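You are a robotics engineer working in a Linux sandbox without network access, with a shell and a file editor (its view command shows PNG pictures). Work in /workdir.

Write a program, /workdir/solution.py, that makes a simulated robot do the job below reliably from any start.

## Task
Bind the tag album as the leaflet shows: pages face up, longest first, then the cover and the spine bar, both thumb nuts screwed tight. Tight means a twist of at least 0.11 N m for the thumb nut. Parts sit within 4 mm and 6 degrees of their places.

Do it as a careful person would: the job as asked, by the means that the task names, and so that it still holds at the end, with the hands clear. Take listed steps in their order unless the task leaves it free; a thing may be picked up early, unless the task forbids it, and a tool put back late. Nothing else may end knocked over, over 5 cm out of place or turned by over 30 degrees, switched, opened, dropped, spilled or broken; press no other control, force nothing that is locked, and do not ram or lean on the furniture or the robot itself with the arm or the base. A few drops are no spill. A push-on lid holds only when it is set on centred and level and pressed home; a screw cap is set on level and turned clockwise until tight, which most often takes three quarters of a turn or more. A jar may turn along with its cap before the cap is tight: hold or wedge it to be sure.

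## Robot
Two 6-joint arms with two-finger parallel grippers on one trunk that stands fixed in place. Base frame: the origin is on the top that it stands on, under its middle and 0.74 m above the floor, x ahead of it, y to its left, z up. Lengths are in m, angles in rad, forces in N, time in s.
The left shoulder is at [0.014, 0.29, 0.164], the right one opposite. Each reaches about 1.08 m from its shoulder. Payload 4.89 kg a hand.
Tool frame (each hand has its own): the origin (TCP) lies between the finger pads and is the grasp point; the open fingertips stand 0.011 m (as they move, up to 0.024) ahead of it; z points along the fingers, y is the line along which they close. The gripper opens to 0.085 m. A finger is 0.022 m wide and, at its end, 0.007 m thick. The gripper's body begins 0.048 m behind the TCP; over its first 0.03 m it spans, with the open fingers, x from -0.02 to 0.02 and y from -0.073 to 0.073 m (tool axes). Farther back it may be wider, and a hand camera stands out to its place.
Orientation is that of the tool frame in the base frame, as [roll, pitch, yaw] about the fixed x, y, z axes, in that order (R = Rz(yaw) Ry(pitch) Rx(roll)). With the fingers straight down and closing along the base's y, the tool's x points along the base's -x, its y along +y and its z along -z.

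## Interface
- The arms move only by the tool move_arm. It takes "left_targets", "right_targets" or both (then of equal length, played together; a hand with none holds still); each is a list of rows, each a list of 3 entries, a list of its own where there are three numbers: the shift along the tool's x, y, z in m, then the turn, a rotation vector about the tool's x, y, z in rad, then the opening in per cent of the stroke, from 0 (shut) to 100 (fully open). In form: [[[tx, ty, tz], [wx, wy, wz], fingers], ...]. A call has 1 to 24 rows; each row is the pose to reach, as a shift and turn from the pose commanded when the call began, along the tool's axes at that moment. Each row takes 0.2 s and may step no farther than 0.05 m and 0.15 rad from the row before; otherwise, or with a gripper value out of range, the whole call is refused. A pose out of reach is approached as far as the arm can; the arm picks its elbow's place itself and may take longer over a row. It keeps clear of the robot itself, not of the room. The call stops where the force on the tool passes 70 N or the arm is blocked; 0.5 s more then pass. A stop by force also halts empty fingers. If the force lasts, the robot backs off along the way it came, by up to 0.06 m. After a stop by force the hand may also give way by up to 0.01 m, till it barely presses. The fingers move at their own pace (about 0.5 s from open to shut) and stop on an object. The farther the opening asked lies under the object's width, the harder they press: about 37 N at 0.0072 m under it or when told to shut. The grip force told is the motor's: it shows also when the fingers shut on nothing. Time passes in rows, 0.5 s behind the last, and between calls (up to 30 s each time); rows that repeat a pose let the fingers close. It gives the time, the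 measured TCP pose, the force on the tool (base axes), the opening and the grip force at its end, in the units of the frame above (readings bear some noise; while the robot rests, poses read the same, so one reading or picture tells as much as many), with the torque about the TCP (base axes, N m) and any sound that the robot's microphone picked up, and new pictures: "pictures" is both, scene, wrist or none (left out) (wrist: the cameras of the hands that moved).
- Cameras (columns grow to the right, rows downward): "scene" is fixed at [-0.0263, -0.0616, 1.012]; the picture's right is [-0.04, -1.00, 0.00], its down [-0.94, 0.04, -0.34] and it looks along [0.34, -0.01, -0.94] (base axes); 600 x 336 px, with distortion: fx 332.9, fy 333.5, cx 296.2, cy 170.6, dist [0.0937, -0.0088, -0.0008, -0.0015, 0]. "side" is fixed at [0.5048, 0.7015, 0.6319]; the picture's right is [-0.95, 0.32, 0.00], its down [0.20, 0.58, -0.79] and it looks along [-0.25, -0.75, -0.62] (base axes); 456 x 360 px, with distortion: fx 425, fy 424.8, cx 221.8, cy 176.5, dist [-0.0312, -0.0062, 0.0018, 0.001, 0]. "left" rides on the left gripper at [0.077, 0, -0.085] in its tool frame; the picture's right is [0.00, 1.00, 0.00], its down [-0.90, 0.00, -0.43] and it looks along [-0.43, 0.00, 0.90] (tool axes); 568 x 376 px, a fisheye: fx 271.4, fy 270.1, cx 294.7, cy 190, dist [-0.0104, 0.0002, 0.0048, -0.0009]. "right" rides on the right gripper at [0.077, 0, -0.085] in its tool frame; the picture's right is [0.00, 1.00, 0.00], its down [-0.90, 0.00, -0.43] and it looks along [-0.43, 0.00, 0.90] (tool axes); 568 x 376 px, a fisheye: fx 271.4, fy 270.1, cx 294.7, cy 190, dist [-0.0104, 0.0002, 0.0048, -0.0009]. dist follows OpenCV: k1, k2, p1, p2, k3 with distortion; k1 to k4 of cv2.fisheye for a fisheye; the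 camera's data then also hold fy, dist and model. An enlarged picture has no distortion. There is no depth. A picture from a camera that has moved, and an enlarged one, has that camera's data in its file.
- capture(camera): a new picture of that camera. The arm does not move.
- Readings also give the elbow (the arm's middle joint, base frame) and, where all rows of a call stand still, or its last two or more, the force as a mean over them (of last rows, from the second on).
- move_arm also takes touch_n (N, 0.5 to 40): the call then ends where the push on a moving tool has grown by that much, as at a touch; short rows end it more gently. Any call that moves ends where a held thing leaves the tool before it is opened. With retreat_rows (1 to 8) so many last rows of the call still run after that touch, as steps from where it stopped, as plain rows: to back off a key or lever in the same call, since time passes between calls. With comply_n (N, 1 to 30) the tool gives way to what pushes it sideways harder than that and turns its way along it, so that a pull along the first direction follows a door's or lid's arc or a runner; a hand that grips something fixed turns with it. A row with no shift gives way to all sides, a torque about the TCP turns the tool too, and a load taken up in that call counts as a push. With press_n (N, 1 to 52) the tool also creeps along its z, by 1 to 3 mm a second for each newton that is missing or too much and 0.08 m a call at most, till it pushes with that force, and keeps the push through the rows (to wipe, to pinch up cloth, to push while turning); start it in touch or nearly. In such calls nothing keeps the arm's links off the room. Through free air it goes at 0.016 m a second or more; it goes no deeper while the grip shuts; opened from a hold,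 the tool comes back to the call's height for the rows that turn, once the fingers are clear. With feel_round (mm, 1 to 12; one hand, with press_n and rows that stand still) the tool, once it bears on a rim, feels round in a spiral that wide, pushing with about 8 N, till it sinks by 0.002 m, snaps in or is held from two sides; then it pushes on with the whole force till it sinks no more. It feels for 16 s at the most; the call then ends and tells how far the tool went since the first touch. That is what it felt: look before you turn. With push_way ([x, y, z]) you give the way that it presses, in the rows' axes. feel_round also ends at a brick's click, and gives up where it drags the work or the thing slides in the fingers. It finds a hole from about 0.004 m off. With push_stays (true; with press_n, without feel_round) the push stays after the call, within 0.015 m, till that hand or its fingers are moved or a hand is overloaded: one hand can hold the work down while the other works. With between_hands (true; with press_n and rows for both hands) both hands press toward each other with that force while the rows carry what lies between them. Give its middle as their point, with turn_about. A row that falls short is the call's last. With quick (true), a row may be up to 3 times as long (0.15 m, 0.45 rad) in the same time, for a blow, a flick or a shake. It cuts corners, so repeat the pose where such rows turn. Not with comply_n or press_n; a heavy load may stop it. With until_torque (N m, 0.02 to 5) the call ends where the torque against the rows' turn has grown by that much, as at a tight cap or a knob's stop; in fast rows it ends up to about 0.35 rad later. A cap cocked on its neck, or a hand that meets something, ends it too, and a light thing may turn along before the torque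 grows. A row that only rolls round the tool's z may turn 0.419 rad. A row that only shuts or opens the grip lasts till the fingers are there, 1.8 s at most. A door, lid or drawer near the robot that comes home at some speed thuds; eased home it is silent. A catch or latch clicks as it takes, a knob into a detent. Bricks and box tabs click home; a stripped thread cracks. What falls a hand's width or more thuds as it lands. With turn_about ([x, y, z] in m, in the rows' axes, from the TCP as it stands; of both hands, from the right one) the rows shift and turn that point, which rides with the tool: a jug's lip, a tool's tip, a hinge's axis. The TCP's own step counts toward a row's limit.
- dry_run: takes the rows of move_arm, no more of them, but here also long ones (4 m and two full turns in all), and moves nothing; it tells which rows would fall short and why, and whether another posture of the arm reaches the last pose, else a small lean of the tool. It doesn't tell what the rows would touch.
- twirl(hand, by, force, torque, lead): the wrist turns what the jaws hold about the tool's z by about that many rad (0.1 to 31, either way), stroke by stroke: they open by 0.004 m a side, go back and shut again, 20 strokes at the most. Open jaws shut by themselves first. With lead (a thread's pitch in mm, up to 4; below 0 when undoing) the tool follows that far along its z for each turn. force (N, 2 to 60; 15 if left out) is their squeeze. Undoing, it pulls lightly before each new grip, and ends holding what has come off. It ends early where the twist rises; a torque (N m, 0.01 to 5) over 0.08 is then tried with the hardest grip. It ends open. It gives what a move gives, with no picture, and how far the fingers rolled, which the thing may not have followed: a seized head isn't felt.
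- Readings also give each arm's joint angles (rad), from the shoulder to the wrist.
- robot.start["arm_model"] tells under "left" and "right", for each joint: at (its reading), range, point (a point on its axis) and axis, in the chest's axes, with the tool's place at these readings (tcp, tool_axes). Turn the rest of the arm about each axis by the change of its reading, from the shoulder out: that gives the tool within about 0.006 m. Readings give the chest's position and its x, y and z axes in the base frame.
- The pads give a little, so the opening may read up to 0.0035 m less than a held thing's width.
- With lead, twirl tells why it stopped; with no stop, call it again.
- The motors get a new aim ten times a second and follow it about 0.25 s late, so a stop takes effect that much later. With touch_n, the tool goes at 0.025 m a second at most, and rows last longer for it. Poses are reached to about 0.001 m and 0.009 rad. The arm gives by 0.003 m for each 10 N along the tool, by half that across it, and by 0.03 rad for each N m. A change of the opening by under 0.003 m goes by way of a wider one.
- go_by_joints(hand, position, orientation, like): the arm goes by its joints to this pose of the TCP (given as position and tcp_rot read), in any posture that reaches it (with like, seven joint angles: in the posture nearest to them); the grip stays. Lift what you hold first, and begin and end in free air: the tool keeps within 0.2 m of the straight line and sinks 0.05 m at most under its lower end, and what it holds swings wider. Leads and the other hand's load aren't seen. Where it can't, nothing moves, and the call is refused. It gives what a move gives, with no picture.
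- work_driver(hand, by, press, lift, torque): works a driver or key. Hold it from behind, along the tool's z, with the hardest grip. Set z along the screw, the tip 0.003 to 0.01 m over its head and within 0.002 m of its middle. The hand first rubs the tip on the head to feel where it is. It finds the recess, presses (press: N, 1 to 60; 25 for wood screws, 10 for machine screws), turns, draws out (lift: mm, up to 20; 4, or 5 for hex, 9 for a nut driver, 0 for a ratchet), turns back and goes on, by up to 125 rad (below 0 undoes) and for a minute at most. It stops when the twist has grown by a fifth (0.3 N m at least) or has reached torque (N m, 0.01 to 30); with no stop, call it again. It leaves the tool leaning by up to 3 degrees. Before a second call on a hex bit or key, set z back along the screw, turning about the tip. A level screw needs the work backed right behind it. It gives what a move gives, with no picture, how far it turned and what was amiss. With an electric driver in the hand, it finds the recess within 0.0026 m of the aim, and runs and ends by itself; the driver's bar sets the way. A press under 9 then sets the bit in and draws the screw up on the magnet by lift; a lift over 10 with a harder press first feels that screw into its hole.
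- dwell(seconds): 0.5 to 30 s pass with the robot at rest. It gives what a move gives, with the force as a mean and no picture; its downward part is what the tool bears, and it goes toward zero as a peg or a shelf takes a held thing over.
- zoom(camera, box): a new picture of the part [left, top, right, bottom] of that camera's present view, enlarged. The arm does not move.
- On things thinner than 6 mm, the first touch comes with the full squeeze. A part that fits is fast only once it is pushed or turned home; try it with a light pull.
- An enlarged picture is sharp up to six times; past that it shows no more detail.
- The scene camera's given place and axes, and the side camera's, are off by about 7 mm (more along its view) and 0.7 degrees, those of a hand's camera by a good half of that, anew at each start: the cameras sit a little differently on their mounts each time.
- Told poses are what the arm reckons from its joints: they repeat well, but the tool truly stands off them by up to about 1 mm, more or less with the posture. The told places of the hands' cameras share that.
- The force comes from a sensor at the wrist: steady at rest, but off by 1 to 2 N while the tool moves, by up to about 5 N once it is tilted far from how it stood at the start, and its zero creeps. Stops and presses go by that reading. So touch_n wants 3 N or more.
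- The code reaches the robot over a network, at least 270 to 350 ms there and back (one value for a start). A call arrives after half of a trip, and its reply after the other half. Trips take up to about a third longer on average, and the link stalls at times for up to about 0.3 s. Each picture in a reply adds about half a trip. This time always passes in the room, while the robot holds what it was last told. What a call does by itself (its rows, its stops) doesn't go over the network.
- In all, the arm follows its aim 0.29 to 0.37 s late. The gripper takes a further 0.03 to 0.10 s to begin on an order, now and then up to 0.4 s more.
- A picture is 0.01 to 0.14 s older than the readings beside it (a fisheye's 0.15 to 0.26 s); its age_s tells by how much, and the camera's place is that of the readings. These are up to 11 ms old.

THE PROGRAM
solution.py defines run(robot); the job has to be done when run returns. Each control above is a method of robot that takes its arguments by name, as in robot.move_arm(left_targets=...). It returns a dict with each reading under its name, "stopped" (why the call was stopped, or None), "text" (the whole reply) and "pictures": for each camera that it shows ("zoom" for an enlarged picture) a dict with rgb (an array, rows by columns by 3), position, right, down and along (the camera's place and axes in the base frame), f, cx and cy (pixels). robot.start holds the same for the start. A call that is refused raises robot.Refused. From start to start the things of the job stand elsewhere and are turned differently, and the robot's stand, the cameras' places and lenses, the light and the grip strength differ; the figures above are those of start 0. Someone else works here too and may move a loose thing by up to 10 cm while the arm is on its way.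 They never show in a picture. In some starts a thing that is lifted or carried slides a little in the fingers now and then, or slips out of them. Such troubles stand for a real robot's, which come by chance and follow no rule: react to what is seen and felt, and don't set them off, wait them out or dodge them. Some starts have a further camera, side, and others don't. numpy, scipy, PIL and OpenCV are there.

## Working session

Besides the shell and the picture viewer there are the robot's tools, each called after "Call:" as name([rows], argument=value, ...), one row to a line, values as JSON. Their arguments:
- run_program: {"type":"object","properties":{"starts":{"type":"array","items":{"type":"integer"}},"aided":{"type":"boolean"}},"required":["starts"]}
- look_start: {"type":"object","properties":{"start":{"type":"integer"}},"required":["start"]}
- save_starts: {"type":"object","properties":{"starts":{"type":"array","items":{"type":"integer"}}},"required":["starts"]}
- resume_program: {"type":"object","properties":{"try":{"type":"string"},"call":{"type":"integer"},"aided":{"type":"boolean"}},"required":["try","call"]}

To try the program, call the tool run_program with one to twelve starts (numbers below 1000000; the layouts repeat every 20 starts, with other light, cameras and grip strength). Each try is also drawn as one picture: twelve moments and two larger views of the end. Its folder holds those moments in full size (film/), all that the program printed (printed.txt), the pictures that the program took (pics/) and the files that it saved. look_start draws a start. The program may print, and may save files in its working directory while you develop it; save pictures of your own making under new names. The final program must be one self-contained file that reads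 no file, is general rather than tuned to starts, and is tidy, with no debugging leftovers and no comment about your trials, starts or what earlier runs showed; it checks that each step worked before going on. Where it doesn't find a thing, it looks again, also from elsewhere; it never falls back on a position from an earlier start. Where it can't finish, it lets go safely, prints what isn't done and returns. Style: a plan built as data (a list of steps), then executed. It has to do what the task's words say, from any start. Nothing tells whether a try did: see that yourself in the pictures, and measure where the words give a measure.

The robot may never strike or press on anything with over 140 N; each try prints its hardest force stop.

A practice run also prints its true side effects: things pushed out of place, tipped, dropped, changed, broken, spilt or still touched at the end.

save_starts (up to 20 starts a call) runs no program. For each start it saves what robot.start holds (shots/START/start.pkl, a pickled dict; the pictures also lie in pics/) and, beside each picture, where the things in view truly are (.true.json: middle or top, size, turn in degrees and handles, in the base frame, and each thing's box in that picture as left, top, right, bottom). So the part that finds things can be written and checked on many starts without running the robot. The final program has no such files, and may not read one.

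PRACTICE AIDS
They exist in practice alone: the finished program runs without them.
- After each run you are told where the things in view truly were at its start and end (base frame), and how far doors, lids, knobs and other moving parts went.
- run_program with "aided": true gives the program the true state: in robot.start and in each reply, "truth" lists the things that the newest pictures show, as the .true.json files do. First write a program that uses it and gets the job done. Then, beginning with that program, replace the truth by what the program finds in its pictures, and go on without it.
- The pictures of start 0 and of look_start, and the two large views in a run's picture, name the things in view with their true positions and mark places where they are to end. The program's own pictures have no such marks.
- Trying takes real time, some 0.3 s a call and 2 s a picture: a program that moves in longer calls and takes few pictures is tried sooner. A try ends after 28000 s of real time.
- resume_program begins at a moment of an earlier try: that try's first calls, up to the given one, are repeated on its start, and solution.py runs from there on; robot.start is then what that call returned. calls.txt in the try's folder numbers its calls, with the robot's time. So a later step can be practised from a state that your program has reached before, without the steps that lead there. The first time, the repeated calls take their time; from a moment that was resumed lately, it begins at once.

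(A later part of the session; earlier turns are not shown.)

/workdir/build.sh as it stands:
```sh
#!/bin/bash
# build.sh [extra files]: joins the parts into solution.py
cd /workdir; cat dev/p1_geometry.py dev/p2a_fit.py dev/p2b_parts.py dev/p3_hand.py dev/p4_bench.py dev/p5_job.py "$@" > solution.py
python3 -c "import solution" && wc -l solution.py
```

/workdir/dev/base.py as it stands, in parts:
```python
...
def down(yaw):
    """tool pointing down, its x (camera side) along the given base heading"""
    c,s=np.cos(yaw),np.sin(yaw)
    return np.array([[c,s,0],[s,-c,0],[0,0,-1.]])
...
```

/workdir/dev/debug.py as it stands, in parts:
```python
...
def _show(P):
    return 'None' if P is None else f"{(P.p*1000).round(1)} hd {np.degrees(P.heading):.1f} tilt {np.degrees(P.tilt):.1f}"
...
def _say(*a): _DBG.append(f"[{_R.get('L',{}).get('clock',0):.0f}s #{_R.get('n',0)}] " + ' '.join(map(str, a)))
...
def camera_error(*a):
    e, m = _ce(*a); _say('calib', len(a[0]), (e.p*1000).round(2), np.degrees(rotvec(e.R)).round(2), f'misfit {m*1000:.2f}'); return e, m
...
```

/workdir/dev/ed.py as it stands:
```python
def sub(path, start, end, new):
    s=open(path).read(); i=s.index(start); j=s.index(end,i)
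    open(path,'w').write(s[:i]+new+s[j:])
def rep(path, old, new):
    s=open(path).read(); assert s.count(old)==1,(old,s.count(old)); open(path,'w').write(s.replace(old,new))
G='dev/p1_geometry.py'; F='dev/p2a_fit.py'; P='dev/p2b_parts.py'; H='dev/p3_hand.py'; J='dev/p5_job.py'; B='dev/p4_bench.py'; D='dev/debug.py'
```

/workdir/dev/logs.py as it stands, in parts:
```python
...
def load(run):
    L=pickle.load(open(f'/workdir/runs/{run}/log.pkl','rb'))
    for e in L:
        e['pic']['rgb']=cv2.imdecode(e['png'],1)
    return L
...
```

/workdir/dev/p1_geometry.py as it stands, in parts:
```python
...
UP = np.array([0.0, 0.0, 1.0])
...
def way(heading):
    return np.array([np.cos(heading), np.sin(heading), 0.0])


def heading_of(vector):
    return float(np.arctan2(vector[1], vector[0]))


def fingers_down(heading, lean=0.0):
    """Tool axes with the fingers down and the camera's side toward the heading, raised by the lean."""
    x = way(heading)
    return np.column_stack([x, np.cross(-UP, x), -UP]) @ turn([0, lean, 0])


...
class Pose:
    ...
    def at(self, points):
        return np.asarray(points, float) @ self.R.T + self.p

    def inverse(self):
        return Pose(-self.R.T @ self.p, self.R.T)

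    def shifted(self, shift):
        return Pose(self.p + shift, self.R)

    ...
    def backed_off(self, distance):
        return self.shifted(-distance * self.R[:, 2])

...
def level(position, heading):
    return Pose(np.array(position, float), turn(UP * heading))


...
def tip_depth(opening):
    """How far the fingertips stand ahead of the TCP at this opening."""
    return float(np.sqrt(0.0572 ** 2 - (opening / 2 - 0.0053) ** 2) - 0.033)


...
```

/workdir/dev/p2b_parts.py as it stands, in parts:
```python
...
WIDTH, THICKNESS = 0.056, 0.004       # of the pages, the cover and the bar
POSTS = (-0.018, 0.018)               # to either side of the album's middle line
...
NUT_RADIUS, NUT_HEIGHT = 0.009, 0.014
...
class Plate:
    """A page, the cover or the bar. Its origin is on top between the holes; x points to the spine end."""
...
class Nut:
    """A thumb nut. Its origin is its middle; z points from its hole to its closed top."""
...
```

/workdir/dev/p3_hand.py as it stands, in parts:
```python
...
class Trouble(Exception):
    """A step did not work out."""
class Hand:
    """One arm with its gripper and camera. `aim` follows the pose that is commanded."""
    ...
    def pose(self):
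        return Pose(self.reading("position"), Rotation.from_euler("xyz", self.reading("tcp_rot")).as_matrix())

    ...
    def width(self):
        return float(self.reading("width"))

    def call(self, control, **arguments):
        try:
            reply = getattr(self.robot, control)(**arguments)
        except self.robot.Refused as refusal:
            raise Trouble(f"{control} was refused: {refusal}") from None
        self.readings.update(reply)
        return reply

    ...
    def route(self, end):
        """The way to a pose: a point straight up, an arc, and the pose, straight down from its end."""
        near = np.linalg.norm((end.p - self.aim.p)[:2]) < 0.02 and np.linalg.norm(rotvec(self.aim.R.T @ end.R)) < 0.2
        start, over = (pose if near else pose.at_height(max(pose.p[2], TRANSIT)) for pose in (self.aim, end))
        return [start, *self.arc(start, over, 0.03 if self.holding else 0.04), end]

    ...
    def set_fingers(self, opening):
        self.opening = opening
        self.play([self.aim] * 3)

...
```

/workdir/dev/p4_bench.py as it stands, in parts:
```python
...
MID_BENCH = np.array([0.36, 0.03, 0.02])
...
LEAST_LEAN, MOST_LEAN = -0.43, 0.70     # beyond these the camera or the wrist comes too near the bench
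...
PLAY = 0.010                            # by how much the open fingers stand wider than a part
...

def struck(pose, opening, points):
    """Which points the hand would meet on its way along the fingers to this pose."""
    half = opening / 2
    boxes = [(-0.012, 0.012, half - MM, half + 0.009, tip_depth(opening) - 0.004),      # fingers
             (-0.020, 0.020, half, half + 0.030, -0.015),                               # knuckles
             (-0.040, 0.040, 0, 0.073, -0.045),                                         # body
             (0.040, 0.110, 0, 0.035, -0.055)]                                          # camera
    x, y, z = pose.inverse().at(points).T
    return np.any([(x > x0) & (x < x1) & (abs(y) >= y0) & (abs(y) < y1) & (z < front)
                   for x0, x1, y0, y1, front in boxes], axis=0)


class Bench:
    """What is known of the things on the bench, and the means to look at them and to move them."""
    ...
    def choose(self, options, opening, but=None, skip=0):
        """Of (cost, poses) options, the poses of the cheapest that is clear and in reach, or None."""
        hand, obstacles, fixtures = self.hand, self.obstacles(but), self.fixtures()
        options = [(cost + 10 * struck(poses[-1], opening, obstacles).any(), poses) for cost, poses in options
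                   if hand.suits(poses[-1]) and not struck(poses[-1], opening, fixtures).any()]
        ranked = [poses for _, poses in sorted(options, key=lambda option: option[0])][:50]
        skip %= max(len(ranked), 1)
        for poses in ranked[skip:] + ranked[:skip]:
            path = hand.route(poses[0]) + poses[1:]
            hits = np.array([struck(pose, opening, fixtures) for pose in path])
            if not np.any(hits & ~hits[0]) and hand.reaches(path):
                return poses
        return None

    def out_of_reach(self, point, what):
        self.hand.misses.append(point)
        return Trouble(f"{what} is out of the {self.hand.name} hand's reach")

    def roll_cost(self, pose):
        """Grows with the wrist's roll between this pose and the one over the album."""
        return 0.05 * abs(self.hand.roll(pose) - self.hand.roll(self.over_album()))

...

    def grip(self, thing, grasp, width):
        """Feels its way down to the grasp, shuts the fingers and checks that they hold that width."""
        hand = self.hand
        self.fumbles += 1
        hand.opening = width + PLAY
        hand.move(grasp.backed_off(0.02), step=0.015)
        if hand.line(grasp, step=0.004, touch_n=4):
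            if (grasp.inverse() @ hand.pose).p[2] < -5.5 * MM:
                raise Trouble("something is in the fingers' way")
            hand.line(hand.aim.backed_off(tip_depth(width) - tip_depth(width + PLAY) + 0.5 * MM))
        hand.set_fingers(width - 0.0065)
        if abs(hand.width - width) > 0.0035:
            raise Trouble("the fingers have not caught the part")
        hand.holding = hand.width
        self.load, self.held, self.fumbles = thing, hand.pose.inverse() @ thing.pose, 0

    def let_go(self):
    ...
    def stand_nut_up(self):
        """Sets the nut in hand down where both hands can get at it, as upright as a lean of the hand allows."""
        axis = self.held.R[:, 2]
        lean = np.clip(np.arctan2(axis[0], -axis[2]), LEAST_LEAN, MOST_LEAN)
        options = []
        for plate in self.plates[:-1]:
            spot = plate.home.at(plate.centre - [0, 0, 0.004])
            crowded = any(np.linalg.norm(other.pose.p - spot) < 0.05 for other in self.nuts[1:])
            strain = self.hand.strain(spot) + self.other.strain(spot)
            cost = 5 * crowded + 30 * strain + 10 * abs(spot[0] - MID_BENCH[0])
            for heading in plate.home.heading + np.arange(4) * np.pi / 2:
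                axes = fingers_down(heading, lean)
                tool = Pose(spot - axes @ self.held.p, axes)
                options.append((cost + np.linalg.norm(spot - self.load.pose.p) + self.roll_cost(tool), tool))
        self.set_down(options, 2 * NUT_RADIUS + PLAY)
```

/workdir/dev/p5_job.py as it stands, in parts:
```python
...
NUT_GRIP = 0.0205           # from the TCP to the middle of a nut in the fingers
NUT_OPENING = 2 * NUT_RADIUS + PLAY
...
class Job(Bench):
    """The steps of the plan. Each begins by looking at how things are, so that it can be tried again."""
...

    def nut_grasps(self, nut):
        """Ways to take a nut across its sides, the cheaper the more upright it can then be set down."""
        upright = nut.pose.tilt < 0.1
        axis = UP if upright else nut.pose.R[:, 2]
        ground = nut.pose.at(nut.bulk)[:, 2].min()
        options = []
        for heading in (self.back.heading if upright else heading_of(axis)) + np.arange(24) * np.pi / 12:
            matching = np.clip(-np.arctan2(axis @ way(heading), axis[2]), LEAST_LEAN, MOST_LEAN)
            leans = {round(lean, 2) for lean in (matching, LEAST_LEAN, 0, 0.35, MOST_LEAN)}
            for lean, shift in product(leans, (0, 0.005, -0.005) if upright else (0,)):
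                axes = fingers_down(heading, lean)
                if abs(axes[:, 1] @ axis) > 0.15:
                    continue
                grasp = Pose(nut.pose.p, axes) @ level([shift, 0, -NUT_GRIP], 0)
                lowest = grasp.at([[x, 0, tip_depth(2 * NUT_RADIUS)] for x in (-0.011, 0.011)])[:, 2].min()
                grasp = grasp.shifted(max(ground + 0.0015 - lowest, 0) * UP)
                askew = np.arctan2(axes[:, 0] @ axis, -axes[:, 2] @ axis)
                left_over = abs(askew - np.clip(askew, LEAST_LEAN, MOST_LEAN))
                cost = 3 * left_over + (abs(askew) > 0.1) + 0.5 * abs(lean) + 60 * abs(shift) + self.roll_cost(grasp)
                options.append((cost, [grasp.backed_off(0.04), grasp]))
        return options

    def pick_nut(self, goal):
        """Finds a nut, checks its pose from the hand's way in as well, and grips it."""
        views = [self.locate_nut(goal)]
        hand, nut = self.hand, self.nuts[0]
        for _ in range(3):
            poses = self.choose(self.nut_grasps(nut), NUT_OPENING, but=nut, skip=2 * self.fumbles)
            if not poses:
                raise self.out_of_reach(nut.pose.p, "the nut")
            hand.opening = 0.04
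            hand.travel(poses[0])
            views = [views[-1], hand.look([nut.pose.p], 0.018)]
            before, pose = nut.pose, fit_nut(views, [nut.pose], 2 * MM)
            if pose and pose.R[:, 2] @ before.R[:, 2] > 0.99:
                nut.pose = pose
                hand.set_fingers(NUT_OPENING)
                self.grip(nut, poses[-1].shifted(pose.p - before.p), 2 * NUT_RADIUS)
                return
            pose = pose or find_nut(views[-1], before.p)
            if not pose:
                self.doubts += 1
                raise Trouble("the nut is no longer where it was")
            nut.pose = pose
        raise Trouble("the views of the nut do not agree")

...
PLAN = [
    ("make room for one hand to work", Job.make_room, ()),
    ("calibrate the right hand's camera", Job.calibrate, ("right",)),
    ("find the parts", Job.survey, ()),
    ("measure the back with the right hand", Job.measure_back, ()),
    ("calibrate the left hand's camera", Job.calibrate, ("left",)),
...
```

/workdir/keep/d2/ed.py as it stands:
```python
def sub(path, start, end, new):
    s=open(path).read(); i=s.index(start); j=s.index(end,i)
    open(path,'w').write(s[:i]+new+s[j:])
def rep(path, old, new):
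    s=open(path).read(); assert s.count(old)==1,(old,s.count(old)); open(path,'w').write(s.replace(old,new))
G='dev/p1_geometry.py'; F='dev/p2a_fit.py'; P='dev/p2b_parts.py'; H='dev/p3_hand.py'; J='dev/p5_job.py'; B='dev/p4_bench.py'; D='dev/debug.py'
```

View /tmp/m.png

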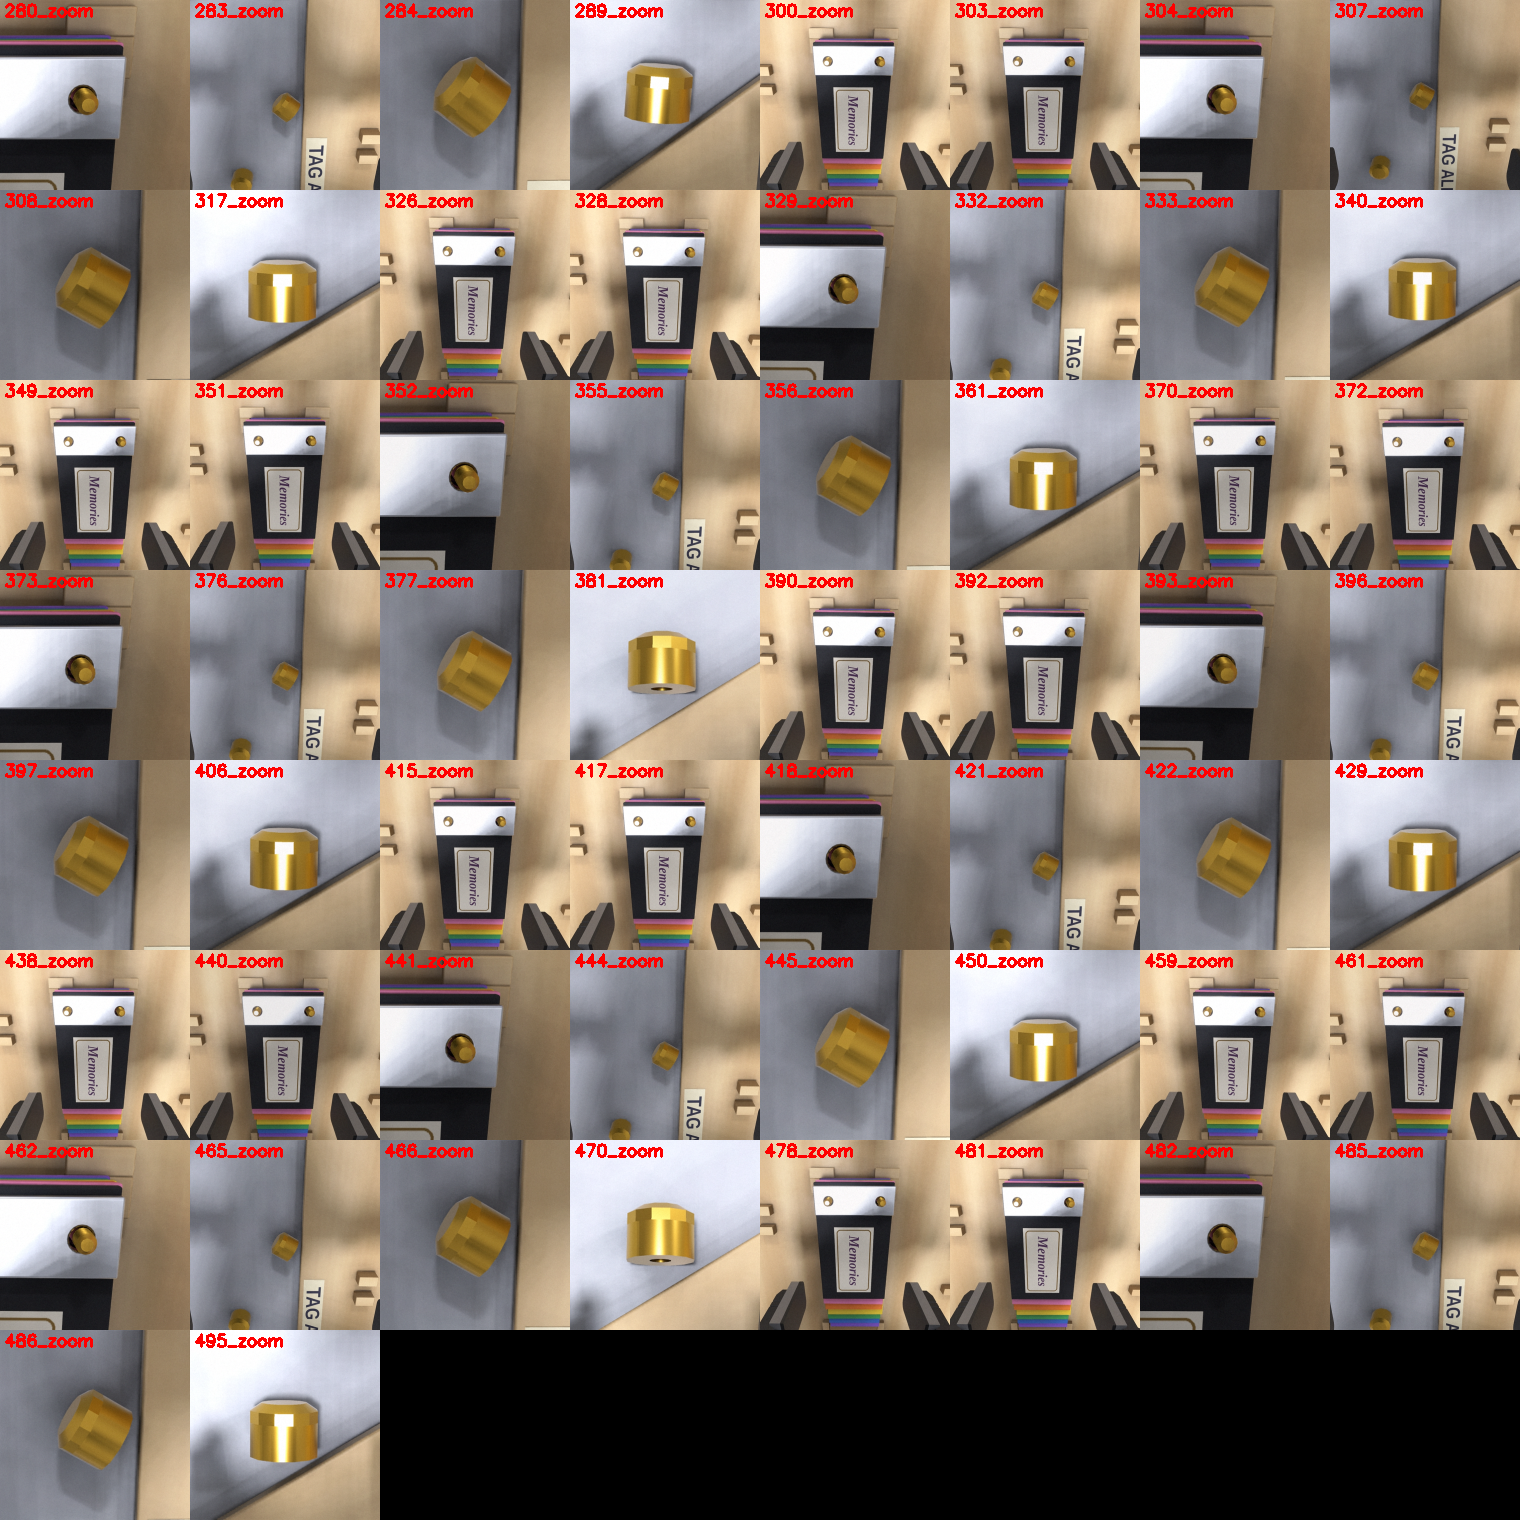

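```bash
cd /workdir; ls -t dev | head -30; grep -n "fumbles\|skip" dev/p*.py; for f in $(ls -t dev/*.py | grep -v "dev/p[0-9]\|debug\|lab\|ed.py\|mont\|logs" | head -3); do echo "== $f"; head -40 $f | cut -c1-170; done
```

```text
debug.py
p5_job.py
p2b_parts.py
p1_geometry.py
lab.py
p4_bench.py
x_flip2.py
x_feas.py
ed.py
x_flip.py
p3_hand.py
x_exp.py
x_stuck.py
x_torque.py
p2a_fit.py
logs.py
collect.py
base.py
cam.py
mont.py
dev/p4_bench.py:45:        self.fumbles = 0          # grips that failed
dev/p4_bench.py:65:    def choose(self, options, opening, but=None, skip=0):
dev/p4_bench.py:71:        skip %= max(len(ranked), 1)
dev/p4_bench.py:72:        for poses in ranked[skip:] + ranked[:skip]:
dev/p4_bench.py:254:        self.fumbles += 1
dev/p4_bench.py:265:        self.load, self.held, self.fumbles = thing, hand.pose.inverse() @ thing.pose, 0
dev/p5_job.py:134:        poses = self.choose(options, WIDTH + PLAY, but=plate, skip=self.fumbles)
dev/p5_job.py:330:            poses = self.choose(self.nut_grasps(nut), NUT_OPENING, but=nut, skip=2 * self.fumbles)
dev/p5_job.py:475:    job.doubts = job.fumbles = 0
== dev/x_flip2.py

_CAP = 800
def _spoil(job, i):
    plate = job.plates[i]; home = plate.home; previous = job.plates[i - 1]
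    plate.home = previous.home @ level(previous.centre - plate.centre, 0)
    job.locate_plate(plate)
    job.pick_plate(plate, job.plate_grasps(plate)); job.put_plate_back()
    job.locate_plate(plate)
    job.turn_over(plate)
    job.locate_plate(plate)
    plate.home = home
    job.pick_plate(plate, job.plate_grasps(plate)); job.put_plate_back()
PLAN.insert(9, ('spoil', _spoil, (3,)))
PLAN[12:] = []
== dev/x_feas.py

def _feas(job):
    out = []
    obstacles = {}
    for plate in job.plates[:-1]:
        ob = job.obstacles(but=plate); r = ''
        for end in (1, -1):
            path = job.turning_path(plate, end)
            hit = int(sum(struck(pose, WIDTH + PLAY, ob).any() for pose in path))
            room = all(map(job.hand.has_room, path))
            r += ('Y' if _ch(job, [(0, path)], WIDTH + PLAY, but=plate) else 'n' if room else 'r') + (str(hit) if hit else '') + ' '
        out.append(f'{plate.length*1000:.0f}:{r}')
    _say('FEAS', job.hand.name, *out)
PLAN.insert(6, ('feas', _feas, ())); PLAN.insert(4, ('feas', _feas, ()))
== dev/x_flip.py

_CAP = 420
PLAN[4:] = []
def _flip(job, i):
    job.use_hand_at = lambda *a: None
    plate = job.plates[i]
    for k in range(2):
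        job.locate_plate(plate)
        job.turn_over(plate)
    job.locate_plate(plate)
PLAN += [(f'flip {i}', _flip, (i,)) for i in (4, 6, 1)]
ATTEMPTS = 2
```

```bash
cd /workdir && python3 - <<'E'
exec(open('dev/ed.py').read())
rep(B,'''        self.fumbles = 0          # grips that failed
''','''        self.tried = []           # the grasps of the present step
''')
sub(B,'''    def choose(self, options''','''        """Of (cost''','''    def choose(self, options, opening, but=None):
''')
sub(B,'''        ranked = [poses for''','''            path = hand.route(poses[0])''','''        for _, poses in sorted(options, key=lambda option: option[0])[:50]:
''')
rep(B,'''    def out_of_reach(self, point, what):''','''    def choose_grasp(self, options, opening, thing):
        """Chooses among poses that begin with an approach and a grasp, and shuns what is like an earlier try."""
        def repeats(grasp):
            near = [tried.R.T @ grasp.R for tried in self.tried
                    if np.linalg.norm(tried.at(0.02 * UP) - grasp.at(0.02 * UP)) < 0.012]
            return sum(1 + (axes[0, 0] > 0.95) for axes in near if abs(axes[1, 1]) > 0.95)

        return self.choose([(cost + 2 * repeats(poses[1]), poses) for cost, poses in options], opening, thing)

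    def out_of_reach(self, point, what):''')
rep(B,'''    def grip(self, thing, grasp, width):
        """Feels its way down to the grasp, shuts the fingers and checks that they hold that width."""
        hand = self.hand
        self.fumbles += 1
''','''    def grip(self, thing, grasp, width, leeway=0.0):
        """Feels its way down to the grasp, shuts the fingers and checks that they hold about that width."""
        hand = self.hand
        self.tried.append(grasp)
''')
rep(B,'''        hand.set_fingers(width - 0.0065)
        if abs(hand.width - width) > 0.0035:
            raise Trouble("the fingers have not caught the part")
        hand.holding = hand.width
        self.load, self.held, self.fumbles = thing, hand.pose.inverse() @ thing.pose, 0
''','''        hand.set_fingers(width - leeway - 0.0065)
        if abs(hand.width - width) > leeway + 0.0035:
            raise Trouble("the fingers have not caught the part")
        hand.holding = min(hand.width, width - leeway)
        self.load, self.held = thing, hand.pose.inverse() @ thing.pose
''')
rep(J,'''self.choose(options, WIDTH + PLAY, but=plate, skip=self.fumbles)''','''self.choose_grasp(options, WIDTH + PLAY, plate)''')
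rep(J,'''self.choose(self.nut_grasps(nut), NUT_OPENING, but=nut, skip=2 * self.fumbles)''','''self.choose_grasp(self.nut_grasps(nut), NUT_OPENING, nut)''')
rep(J,'''    job.doubts = job.fumbles = 0
''','''    job.doubts, job.tried = 0, []
''')
sub(J,'''    def nut_grasps(self, nut):''','''    def pick_nut(self, goal):''','''    def nut_grasps(self, nut):
        """Ways to take a nut across its sides, the cheaper the more upright it can then be set down.

        One that lies with no room at its sides is taken slantwise or by its ends, to bring it into the open.
        """
        upright = nut.pose.tilt < 0.1
        axis = UP if upright else nut.pose.R[:, 2]
        ground = nut.pose.at(nut.bulk)[:, 2].min()
        options = []
        for heading in (self.back.heading if upright else heading_of(axis)) + np.arange(24) * np.pi / 12:
            matching = np.clip(-np.arctan2(axis @ way(heading), axis[2]), LEAST_LEAN, MOST_LEAN)
            slantwise = abs(np.cross(UP, way(heading)) @ axis) > 0.15
            leans = {round(lean, 2) for lean in (matching, LEAST_LEAN, 0, 0.35, MOST_LEAN)}
            for lean, shift in product(leans, (0, 0.005, -0.005) if upright or slantwise else (0,)):
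                axes = fingers_down(heading, lean)
                grasp = Pose(nut.pose.p, axes) @ level([shift, 0, -NUT_GRIP], 0)
                lowest = grasp.at([[x, 0, tip_depth(2 * NUT_RADIUS)] for x in (-0.011, 0.011)])[:, 2].min()
                grasp = grasp.shifted(max(ground + 0.0015 - lowest, 0) * UP)
                askew = np.arctan2(axes[:, 0] @ axis, -axes[:, 2] @ axis)
                left_over = abs(askew - np.clip(askew, LEAST_LEAN, MOST_LEAN))
                cost = 8 + abs(axes[:, 1] @ axis) if slantwise else 3 * left_over + (abs(askew) > 0.1)
                cost += 0.5 * abs(lean) + 60 * abs(shift) + self.roll_cost(grasp)
                options.append((cost, [grasp.backed_off(0.04), grasp]))
        return options

''')
rep(J,'''                self.grip(nut, poses[-1].shifted(pose.p - before.p), 2 * NUT_RADIUS)
''','''                leeway = 0.0 if pose.tilt < 0.1 else 2 * NUT_RADIUS - NUT_HEIGHT
                self.grip(nut, poses[-1].shifted(pose.p - before.p), 2 * NUT_RADIUS, leeway)
''')
E
awk 'length>120' dev/p*.py
cat > dev/x_save.py <<'E'

def _save(job):
    pickle.dump(dict(back=(job.back.p, job.back.R), far=job.far_limit, nuts=[n.pose.p for n in job.nuts], hand=job.hand.name,
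                     hands={h.name: (h.camera_error.p, h.camera_error.R, h.back_height, h.base) for h in (job.hand, job.other)},
                     plates=[(p.kind, p.length, p.lip, p.colour, p.pose.p, p.pose.R, p.home.p, p.home.R) for p in job.plates]), open('state.pkl', 'wb'))
PLAN.insert(14, ('save', _save, ()))
_g = Bench.grip
def _grip(self, thing, grasp, *a):
    _say('try grip', _show(grasp), 'thing', _show(thing.pose), 'y.axis', round(float(grasp.R[:, 1] @ thing.pose.R[:, 2]), 2)); return _g(self, thing, grasp, *a)
Bench.grip = _grip
E
./build.sh dev/debug.py dev/x_save.py
```

```text
1756 solution.py
```

Call:
run_program(starts=[5215], aided=true)

```text
start 5215: the program ran to its end; ended at 1074 s after 541 calls; force stops 0; side effects: none; picture: runs/030_start5215/film.png
truly, at the start (base frame, m): album page middle [0.205, -0.12, 0.019], turned -90.0 degrees; album page middle [0.305, 0.31, 0.019], turned -90.0 degrees; album page middle [0.405, -0.12, 0.019], turned -90.0 degrees; album page middle [0.205, 0.31, 0.019], turned -90.0 degrees; album page middle [0.305, -0.12, 0.019], turned -90.0 degrees; album page middle [0.405, 0.31, 0.019], turned -90.0 degrees; album cover middle [0.39, 0.095, 0.019], turned -90.0 degrees; spine bar middle [0.195, 0.145, 0.019], turned 0.0 degrees; thumb nut middle [0.131, 0.177, 0.009], turned -131.0 degrees; thumb nut middle [0.095, 0.105, 0.007], turned 31.0 degrees; tag album leaflet middle [0.57, 0.095, 0.133], turned -90.0 degrees; green paper pad middle [0.585, -0.25, 0.008], turned -90.0 degrees; white paper pad middle [0.585, 0.44, 0.015], turned -91.0 degrees; orange paper pad middle [0.585, -0.42, 0.013], turned -89.0 degrees; tag album board middle [0.305, 0.095, 0.009],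 turned -90.0 degrees; album back middle [0.275, 0.095, 0.031], turned -90.0 degrees
truly, at the end (base frame, m): album page middle [0.275, 0.1, 0.016], turned -90.0 degrees; album page middle [0.275, 0.105, 0.02], turned -90.0 degrees; album page middle [0.275, 0.11, 0.024], turned -90.0 degrees; album page middle [0.274, 0.115, 0.028], turned -90.0 degrees; album page middle [0.275, 0.121, 0.032], turned -90.0 degrees; album page middle [0.275, 0.126, 0.036], turned -90.0 degrees; album cover middle [0.274, 0.131, 0.04], turned -90.0 degrees; spine bar middle [0.275, 0.169, 0.044], turned -90.0 degrees; thumb nut middle [0.293, 0.169, 0.053], turned 105.0 degrees; thumb nut middle [0.257, 0.169, 0.053], turned -6.0 degrees; green paper pad middle [0.585, -0.25, 0.008], turned -90.0 degrees; tag album leaflet middle [0.57, 0.095, 0.133], turned -90.0 degrees; orange paper pad middle [0.585, -0.42, 0.013], turned -89.0 degrees; tag album board middle [0.305, 0.095, 0.009], turned -90.0 degrees; album back middle [0.275, 0.096, 0.031], turned -90.0 degrees
[493s #343] trouble (screw the first nut tight): something is in the fingers' way
last: [1073s #541] done: take the hand away
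```

```bash
cd /workdir && sed -n '/done: save/,$p' runs/030_start5215/dbg.txt | grep -v "view_album\|check_post" | cut -c1-200 | head -75
```

```text
[363s #235] done: save
[365s #238] pic51 nut None sup 0.26 
[368s #242] pic53 nut [132.7 177.5  10.2] hd 38.1 tilt 80.2 sup 0.71 err [1.7 0.5 1.2] true yaw -131.0 tilt 90
[368s #268] choose: tried 26 [134.2 175.7  31.2] hd 129.4 tilt 159.9
[384s #271] pic54 nut [132.8 176.8   8.7] hd 32.0 tilt 77.6 sup 0.71 err [ 1.8 -0.2 -0.3] true yaw -131.0 tilt 90
[386s #272] try grip [134.3 175.   29.6] hd 129.4 tilt 159.9 thing [132.8 176.8   8.7] hd 32.0 tilt 77.6 y.axis 0.21
[389s #274] STOP move_arm stopped in row 5 (right hand): TOUCH l [0.1357 0.1731 0.034 ] w 0.0283
[392s #276] grip tcp [136.1 173.4  37. ] hd 129.4 tilt 160.0 w 0.0144 F 22.1 held [-5.3 -0.5 28.2] hd 123.2 tilt 121.8
[398s #279] carry tcp [373.1  98.6  66.5] hd -179.8 tilt 155.4
[400s #280] STOP move_arm stopped in row 8 (right hand): TOUCH l [0.3734 0.0986 0.0442] w 0.0131
[402s #281] let_go tcp [373.5  98.5  44.2] hd -179.9 tilt 155.4 held [-5.3 -0.5 28.2] hd 123.2 tilt 121.8
[403s #282] stand_nut_up 
[409s #286] pic56 nut None sup 0.29 
[412s #290] pic58 nut [380.9  98.2  14. ] hd -0.0 tilt 178.1 sup 0.92 err [-0.1  0.2 -1. ] true yaw 179.0 tilt 180
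[418s #294] pic59 nut [380.9  98.6  15. ] hd -0.0 tilt 179.2 sup 0.87 err [-0.1  0.6 -0. ] true yaw 179.0 tilt 180
[420s #295] try grip [382.1 107.1  35.8] hd 82.3 tilt 155.4 thing [380.9  98.6  15. ] hd -0.0 tilt 179.2 y.axis 0.0
[425s #298] grip tcp [381.5 107.1  35.4] hd 82.4 tilt 155.4 w 0.0177 F 37.3 held [ 0.8  0.6 22.1] hd 83.2 tilt 25.4
[430s #301] carry tcp [390.   82.1  57.9] hd 89.8 tilt 139.9
[433s #302] STOP move_arm stopped in row 8 (right hand): TOUCH l [0.3893 0.0818 0.0351] w 0.0177
[434s #303] let_go tcp [389.3  81.8  35. ] hd 89.8 tilt 139.9 held [ 0.8  0.6 22.1] hd 83.2 tilt 25.4
[436s #304] stand_nut_up 
[440s #308] pic61 nut None sup 0.28 
[443s #312] pic63 nut [387.5  92.2  16.5] hd -4.3 tilt 89.3 sup 0.87 err [ 0.5  1.2 -0.5] true yaw 175.0 tilt 90
[454s #317] pic64 nut [387.4  91.9  16. ] hd -4.4 tilt 89.4 sup 0.88 err [ 0.4  0.9 -1. ] true yaw 175.0 tilt 90
[456s #318] try grip [388.4 105.   33.9] hd -94.3 tilt 139.9 thing [387.4  91.9  16. ] hd -4.4 tilt 89.4 y.axis -0.0
[461s #321] grip tcp [388.9 104.9  33.6] hd -94.6 tilt 139.8 w 0.0173 F 31.3 held [-1.4  0.4 21.9] hd -90.1 tilt 130.8
[470s #325] carry tcp [390.  107.1  61.8] hd 90.4 tilt 155.3
[472s #326] STOP move_arm stopped in row 9 (right hand): TOUCH l [0.3898 0.1073 0.0377] w 0.0177
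[474s #327] let_go tcp [389.6 107.1  37.7] hd 90.2 tilt 155.3 held [-1.4  0.4 21.9] hd -90.1 tilt 130.8
[475s #328] stand_nut_up 
[479s #332] pic66 nut None sup 0.27 
[482s #336] pic68 nut [389.9 101.3  15.3] hd -0.0 tilt 0.2 sup 0.87 err [-0.1  0.3  0.3] true yaw -18.0 tilt 0
[487s #340] pic69 nut [389.9 101.   14.6] hd -0.0 tilt 0.2 sup 0.81 err [-0.1  0.  -0.4] true yaw -18.0 tilt 0
[489s #341] try grip [389.9 101.   35.1] hd 105.2 tilt 180.0 thing [389.9 101.   14.6] hd -0.0 tilt 0.2 y.axis -0.0
[493s #343] STOP move_arm stopped in row 6 (right hand): TOUCH l [0.3899 0.1007 0.0407] w 0.0279
[493s #343] trouble (screw the first nut tight): something is in the fingers' way
[501s #351] pic72 nut None sup 0.28 
[504s #355] pic74 nut [389.5 101.3  15. ] hd 0.0 tilt 0.3 sup 0.82 err [-0.5  0.3 -0. ] true yaw -18.0 tilt 0
[510s #359] pic75 nut [389.5 101.1  14.5] hd 0.0 tilt 0.4 sup 0.87 err [-0.5  0.1 -0.5] true yaw -18.0 tilt 0
[512s #360] try grip [386.   95.   35.4] hd 60.2 tilt 159.9 thing [389.5 101.1  14.5] hd 0.0 tilt 0.4 y.axis 0.01
[516s #362] STOP move_arm stopped in row 5 (right hand): TOUCH l [0.3855 0.0948 0.0374] w 0.0279
[518s #364] grip tcp [385.2  94.7  38.3] hd 59.8 tilt 159.8 w 0.0177 F 21.9 held [-1.   0.6 25. ] hd 61.5 tilt 159.8
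[522s #367] carry tcp [389.5  89.3  62.3] hd 89.6 tilt 159.9
[525s #368] STOP move_arm stopped in row 9 (right hand): TOUCH l [0.3894 0.0892 0.0381] w 0.0177
[527s #369] let_go tcp [389.4  89.3  38.1] hd 89.7 tilt 159.9 held [-1.   0.6 25. ] hd 61.5 tilt 159.8
[528s #370] stand_nut_up 
[532s #374] pic77 nut None sup 0.28 
[535s #378] pic79 nut [388.9  97.2  15. ] hd 0.0 tilt 0.3 sup 0.86 err [-0.1  0.2  0. ] true yaw 13.0 tilt 0
[541s #382] pic80 nut [389.   97.6  15.8] hd -0.0 tilt 0.3 sup 0.87 err [-0.   0.6  0.8] true yaw 13.0 tilt 0
[543s #383] try grip [390.6  96.   36.8] hd 135.2 tilt 159.9 thing [389.   97.6  15.8] hd -0.0 tilt 0.3 y.axis -0.0
[547s #385] STOP move_arm stopped in row 5 (right hand): TOUCH l [0.3918 0.0958 0.0387] w 0.0283
[550s #387] grip tcp [391.7  95.5  39.7] hd 135.2 tilt 159.9 w 0.0181 F 22.5 held [-5.  -0.3 23.6] hd 133.4 tilt 159.6
[555s #390] carry tcp [389.7  93.   62.8] hd 89.9 tilt 159.3
[557s #391] STOP move_arm stopped in row 8 (right hand): TOUCH l [0.3895 0.0927 0.0395] w 0.0181
[559s #392] let_go tcp [390.5  92.8  39.5] hd 90.0 tilt 159.3 held [-5.  -0.3 23.6] hd 133.4 tilt 159.6
[560s #393] stand_nut_up 
[564s #397] pic82 nut None sup 0.28 
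[567s #401] pic84 nut [389.4  95.9  15. ] hd 0.0 tilt 0.5 sup 0.82 err [0.4 0.9 0. ] true yaw -33.0 tilt 0
[577s #406] pic85 nut [389.3  96.2  15.5] hd 0.0 tilt 0.5 sup 0.80 err [0.3 1.2 0.5] true yaw -33.0 tilt 0
[579s #407] try grip [389.3  96.2  36. ] hd -74.9 tilt 180.0 thing [389.3  96.2  15.5] hd 0.0 tilt 0.5 y.axis -0.01
[585s #410] grip tcp [389.3  96.5  35.4] hd -75.0 tilt 179.9 w 0.0181 F 22.3 held [ 0.4  0.1 19.9] hd -75.0 tilt 179.6
[594s #414] carry tcp [293.1 169.5  85.9] hd 90.4 tilt 179.7
[594s #415] pic86 nut [293.  170.9  66. ] hd 165.4 tilt 1.0 sup 0.85 err [ 0.   0.9 -0. ] true yaw 132.0 tilt 0
[598s #417] STOP move_arm stopped in row 6 (right hand): TOUCH l [0.2932 0.1678 0.0781] w 0.0181
[600s #418] let_go tcp [293.2 167.8  78.1] hd 90.4 tilt 179.6 held [ 1.5  0.  19.9] hd -75.0 tilt 179.2
[602s #422] pic88 nut [293.1 169.8  57.5] hd 90.1 tilt 0.4 sup 0.81 err [ 0.1  0.8 -0.5] true yaw 132.0 tilt 0
[602s #423] pic89 nut [293.1 169.7  57.5] hd 90.1 tilt 0.5 sup 0.82 err [ 0.1  0.7 -0.5] true yaw 132.0 tilt 0
[676s #426] twirl None rolled 18.85 strokes 7 tcp [292.2 168.1  75.5] hd 89.8 tilt 179.0
[676s #427] pic90 nut [293.1 168.8  55.7] hd 90.1 tilt 0.9 sup 0.84 err [0.1 0.8 0.7] true yaw 132.0 tilt 0
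[738s #429] twirl None rolled 15.708 strokes 6 tcp [292.2 167.8  74.5] hd 89.3 tilt 179.0
[738s #430] pic91 nut [292.5 168.6  53.9] hd 90.1 tilt 0.8 sup 0.80 err [0.5 0.6 0.9] true yaw -47.0 tilt 0
[765s #449] wrench 0.023 readings [-0.03, -0.03, -0.03, -0.01, -0.01, -0.01, -0.02, -0.01, -0.02, -0.02, -0.02, -0.02, -0.01, -0.02, -0.02, -0.04] F 37.7
[789s #450] STOP twirl the twist at the wrist rose to the torque asked for [0.2931 0.168  0.0734] w 0.0272
[789s #450] twirl None rolled 1.955 strokes 3 tcp [293.1 168.   73.4] hd -171.7 tilt 179.5
[789s #451] pic92 nut [293.4 169.   53.2] hd 90.1 tilt 1.0 sup 0.80 err [0.4 1.  0.2] true yaw 119.0 tilt 0
```

```bash
cd /workdir && python3 - <<'E'
exec(open('dev/ed.py').read())
rep(B,'''def struck(pose, opening, points):
    """Which points the hand would meet on its way along the fingers to this pose."""''','''def struck(pose, opening, points, margin=0.0):
    """Which points the hand would meet, or miss by less than the margin, on its way along the fingers to this pose."""''')
rep(B,'''    return np.any([(x > x0) & (x < x1) & (abs(y) >= y0) & (abs(y) < y1) & (z < front)
''','''    return np.any([(x > x0 - margin) & (x < x1 + margin) & (abs(y) >= y0) & (abs(y) < y1 + margin) & (z < end + margin)
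''')
rep(B,'''for x0, x1, y0, y1, front in boxes]''','''for x0, x1, y0, y1, end in boxes]''')
rep(B,'''option[0])[:50]:''','''option[0])[:120]:''')
rep(B,'''        self.tried = []           # the grasps of the present step
''','''        self.tried = []           # the grasps since a part was last put down
''')
sub(B,'''    def choose_grasp(self''','''    def out_of_reach(''','''    def choose_grasp(self, options, opening, thing):
        """Chooses among poses that begin with an approach and a grasp; shuns tight grasps and those like failed ones."""
        obstacles = self.obstacles(but=thing)

        def drawback(grasp):
            tightness = sum(struck(grasp, opening, obstacles, margin).any() for margin in (0.002, 0.004))
            near = [tried.R.T @ grasp.R for tried in self.tried
                    if np.linalg.norm(tried.at([0, 0, 0.02]) - grasp.at([0, 0, 0.02])) < 0.012]
            return 2.5 * tightness + 2 * sum(1 + (axes[0, 0] > 0.95) for axes in near if abs(axes[1, 1]) > 0.95)

        return self.choose([(cost + drawback(poses[1]), poses) for cost, poses in options], opening, thing)

''')
rep(B,'''        hand = self.hand
        self.load.pose = hand.pose @ self.held
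''','''        hand = self.hand
        if hand.holding:
            self.tried = []
        self.load.pose = hand.pose @ self.held
''')
rep(J,'''    job.doubts, job.tried = 0, []
''','''    job.doubts = 0
''')
rep(J,'''cost = 8 + abs(''','''cost = 5 + abs(''')
sub(B,'''        """Sets the nut in hand down where''','''            for heading in plate.home.heading''','''        """Sets the nut in hand down in the open, in reach of both hands and as upright as a lean of the hand allows."""
        axis = self.held.R[:, 2]
        lean = np.clip(np.arctan2(axis[0], -axis[2]), LEAST_LEAN, MOST_LEAN)
        obstacles, options = self.obstacles(but=self.load), []
        for plate, shift in product(self.plates[:-1], (-0.09, 0, 0.09)):
            spot = plate.home.at(plate.centre + [shift, 0, -0.004])
            room = np.linalg.norm((obstacles - spot)[:, :2], axis=1).min()
            strain = self.hand.strain(spot) + self.other.strain(spot)
            cost = 200 * max(0.05 - room, 0) + 30 * strain + 10 * abs(spot[0] - MID_BENCH[0])
''')
E
awk 'length>120' dev/p*.py
cat > dev/x_load.py <<'E'

_g = Bench.grip
def _grip(self, thing, grasp, *a):
    _say('try grip', _show(grasp), 'thing', _show(thing.pose), 'y.axis', round(float(grasp.R[:, 1] @ thing.pose.R[:, 2]), 2)); return _g(self, thing, grasp, *a)
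Bench.grip = _grip
_S = pickle.loads(bytes.fromhex('@@'))
_hi = Hand.__init__
def _init(self, robot, name, readings):
    class _Fake: start = {'arm_model': {name: {'point': [list(_S['hands'][name][3]) + [0]]}}}
    _hi(self, _Fake, name, readings); self.robot = robot
Hand.__init__ = _init
def _load(job):
    job.hand.call('dwell', seconds=0.5)
    job.back = Pose(*_S['back']); job.far_limit = _S['far']; job.nuts = [Nut(level(p, 0)) for p in _S['nuts']]
    if job.hand.name != _S['hand']: job.hand, job.other = job.other, job.hand
    for h in (job.hand, job.other):
        p, R, h.back_height, _ = _S['hands'][h.name]; h.camera_error = Pose(p, R); h.aim = h.pose
    job.plates = [Plate(k, l, lip, c, Pose(p, R), Pose(hp, hR)) for k, l, lip, c, p, R, hp, hR in _S['plates']]
    job.stacked = 8
PLAN[:] = [('load', _load, ()), ('nut', Job.set_nut_on, (POSTS[0],))]
E
python3 - <<'E'
s=open('/workdir/dev/x_load.py').read().replace('@@',open('/workdir/runs/030_start5215/state.pkl','rb').read().hex())
open('/tmp/x_load.py','w').write(s)
E
./build.sh dev/debug.py /tmp/x_load.py; sed -n '283,287p;303,307p' runs/029_start5215/calls.txt
```

```text
        """Chooses among poses that begin with an approach and a grasp; shuns tight grasps and those like failed ones."""
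1771 solution.py
283 420.9 s move_arm
284 421.2 s zoom
285 422.9 s move_arm
286 423.3 s zoom
287 423.9 s zoom
303 442.6 s move_arm
304 443.9 s move_arm
305 447.2 s move_arm
306 447.5 s zoom
307 449.2 s move_arm
```

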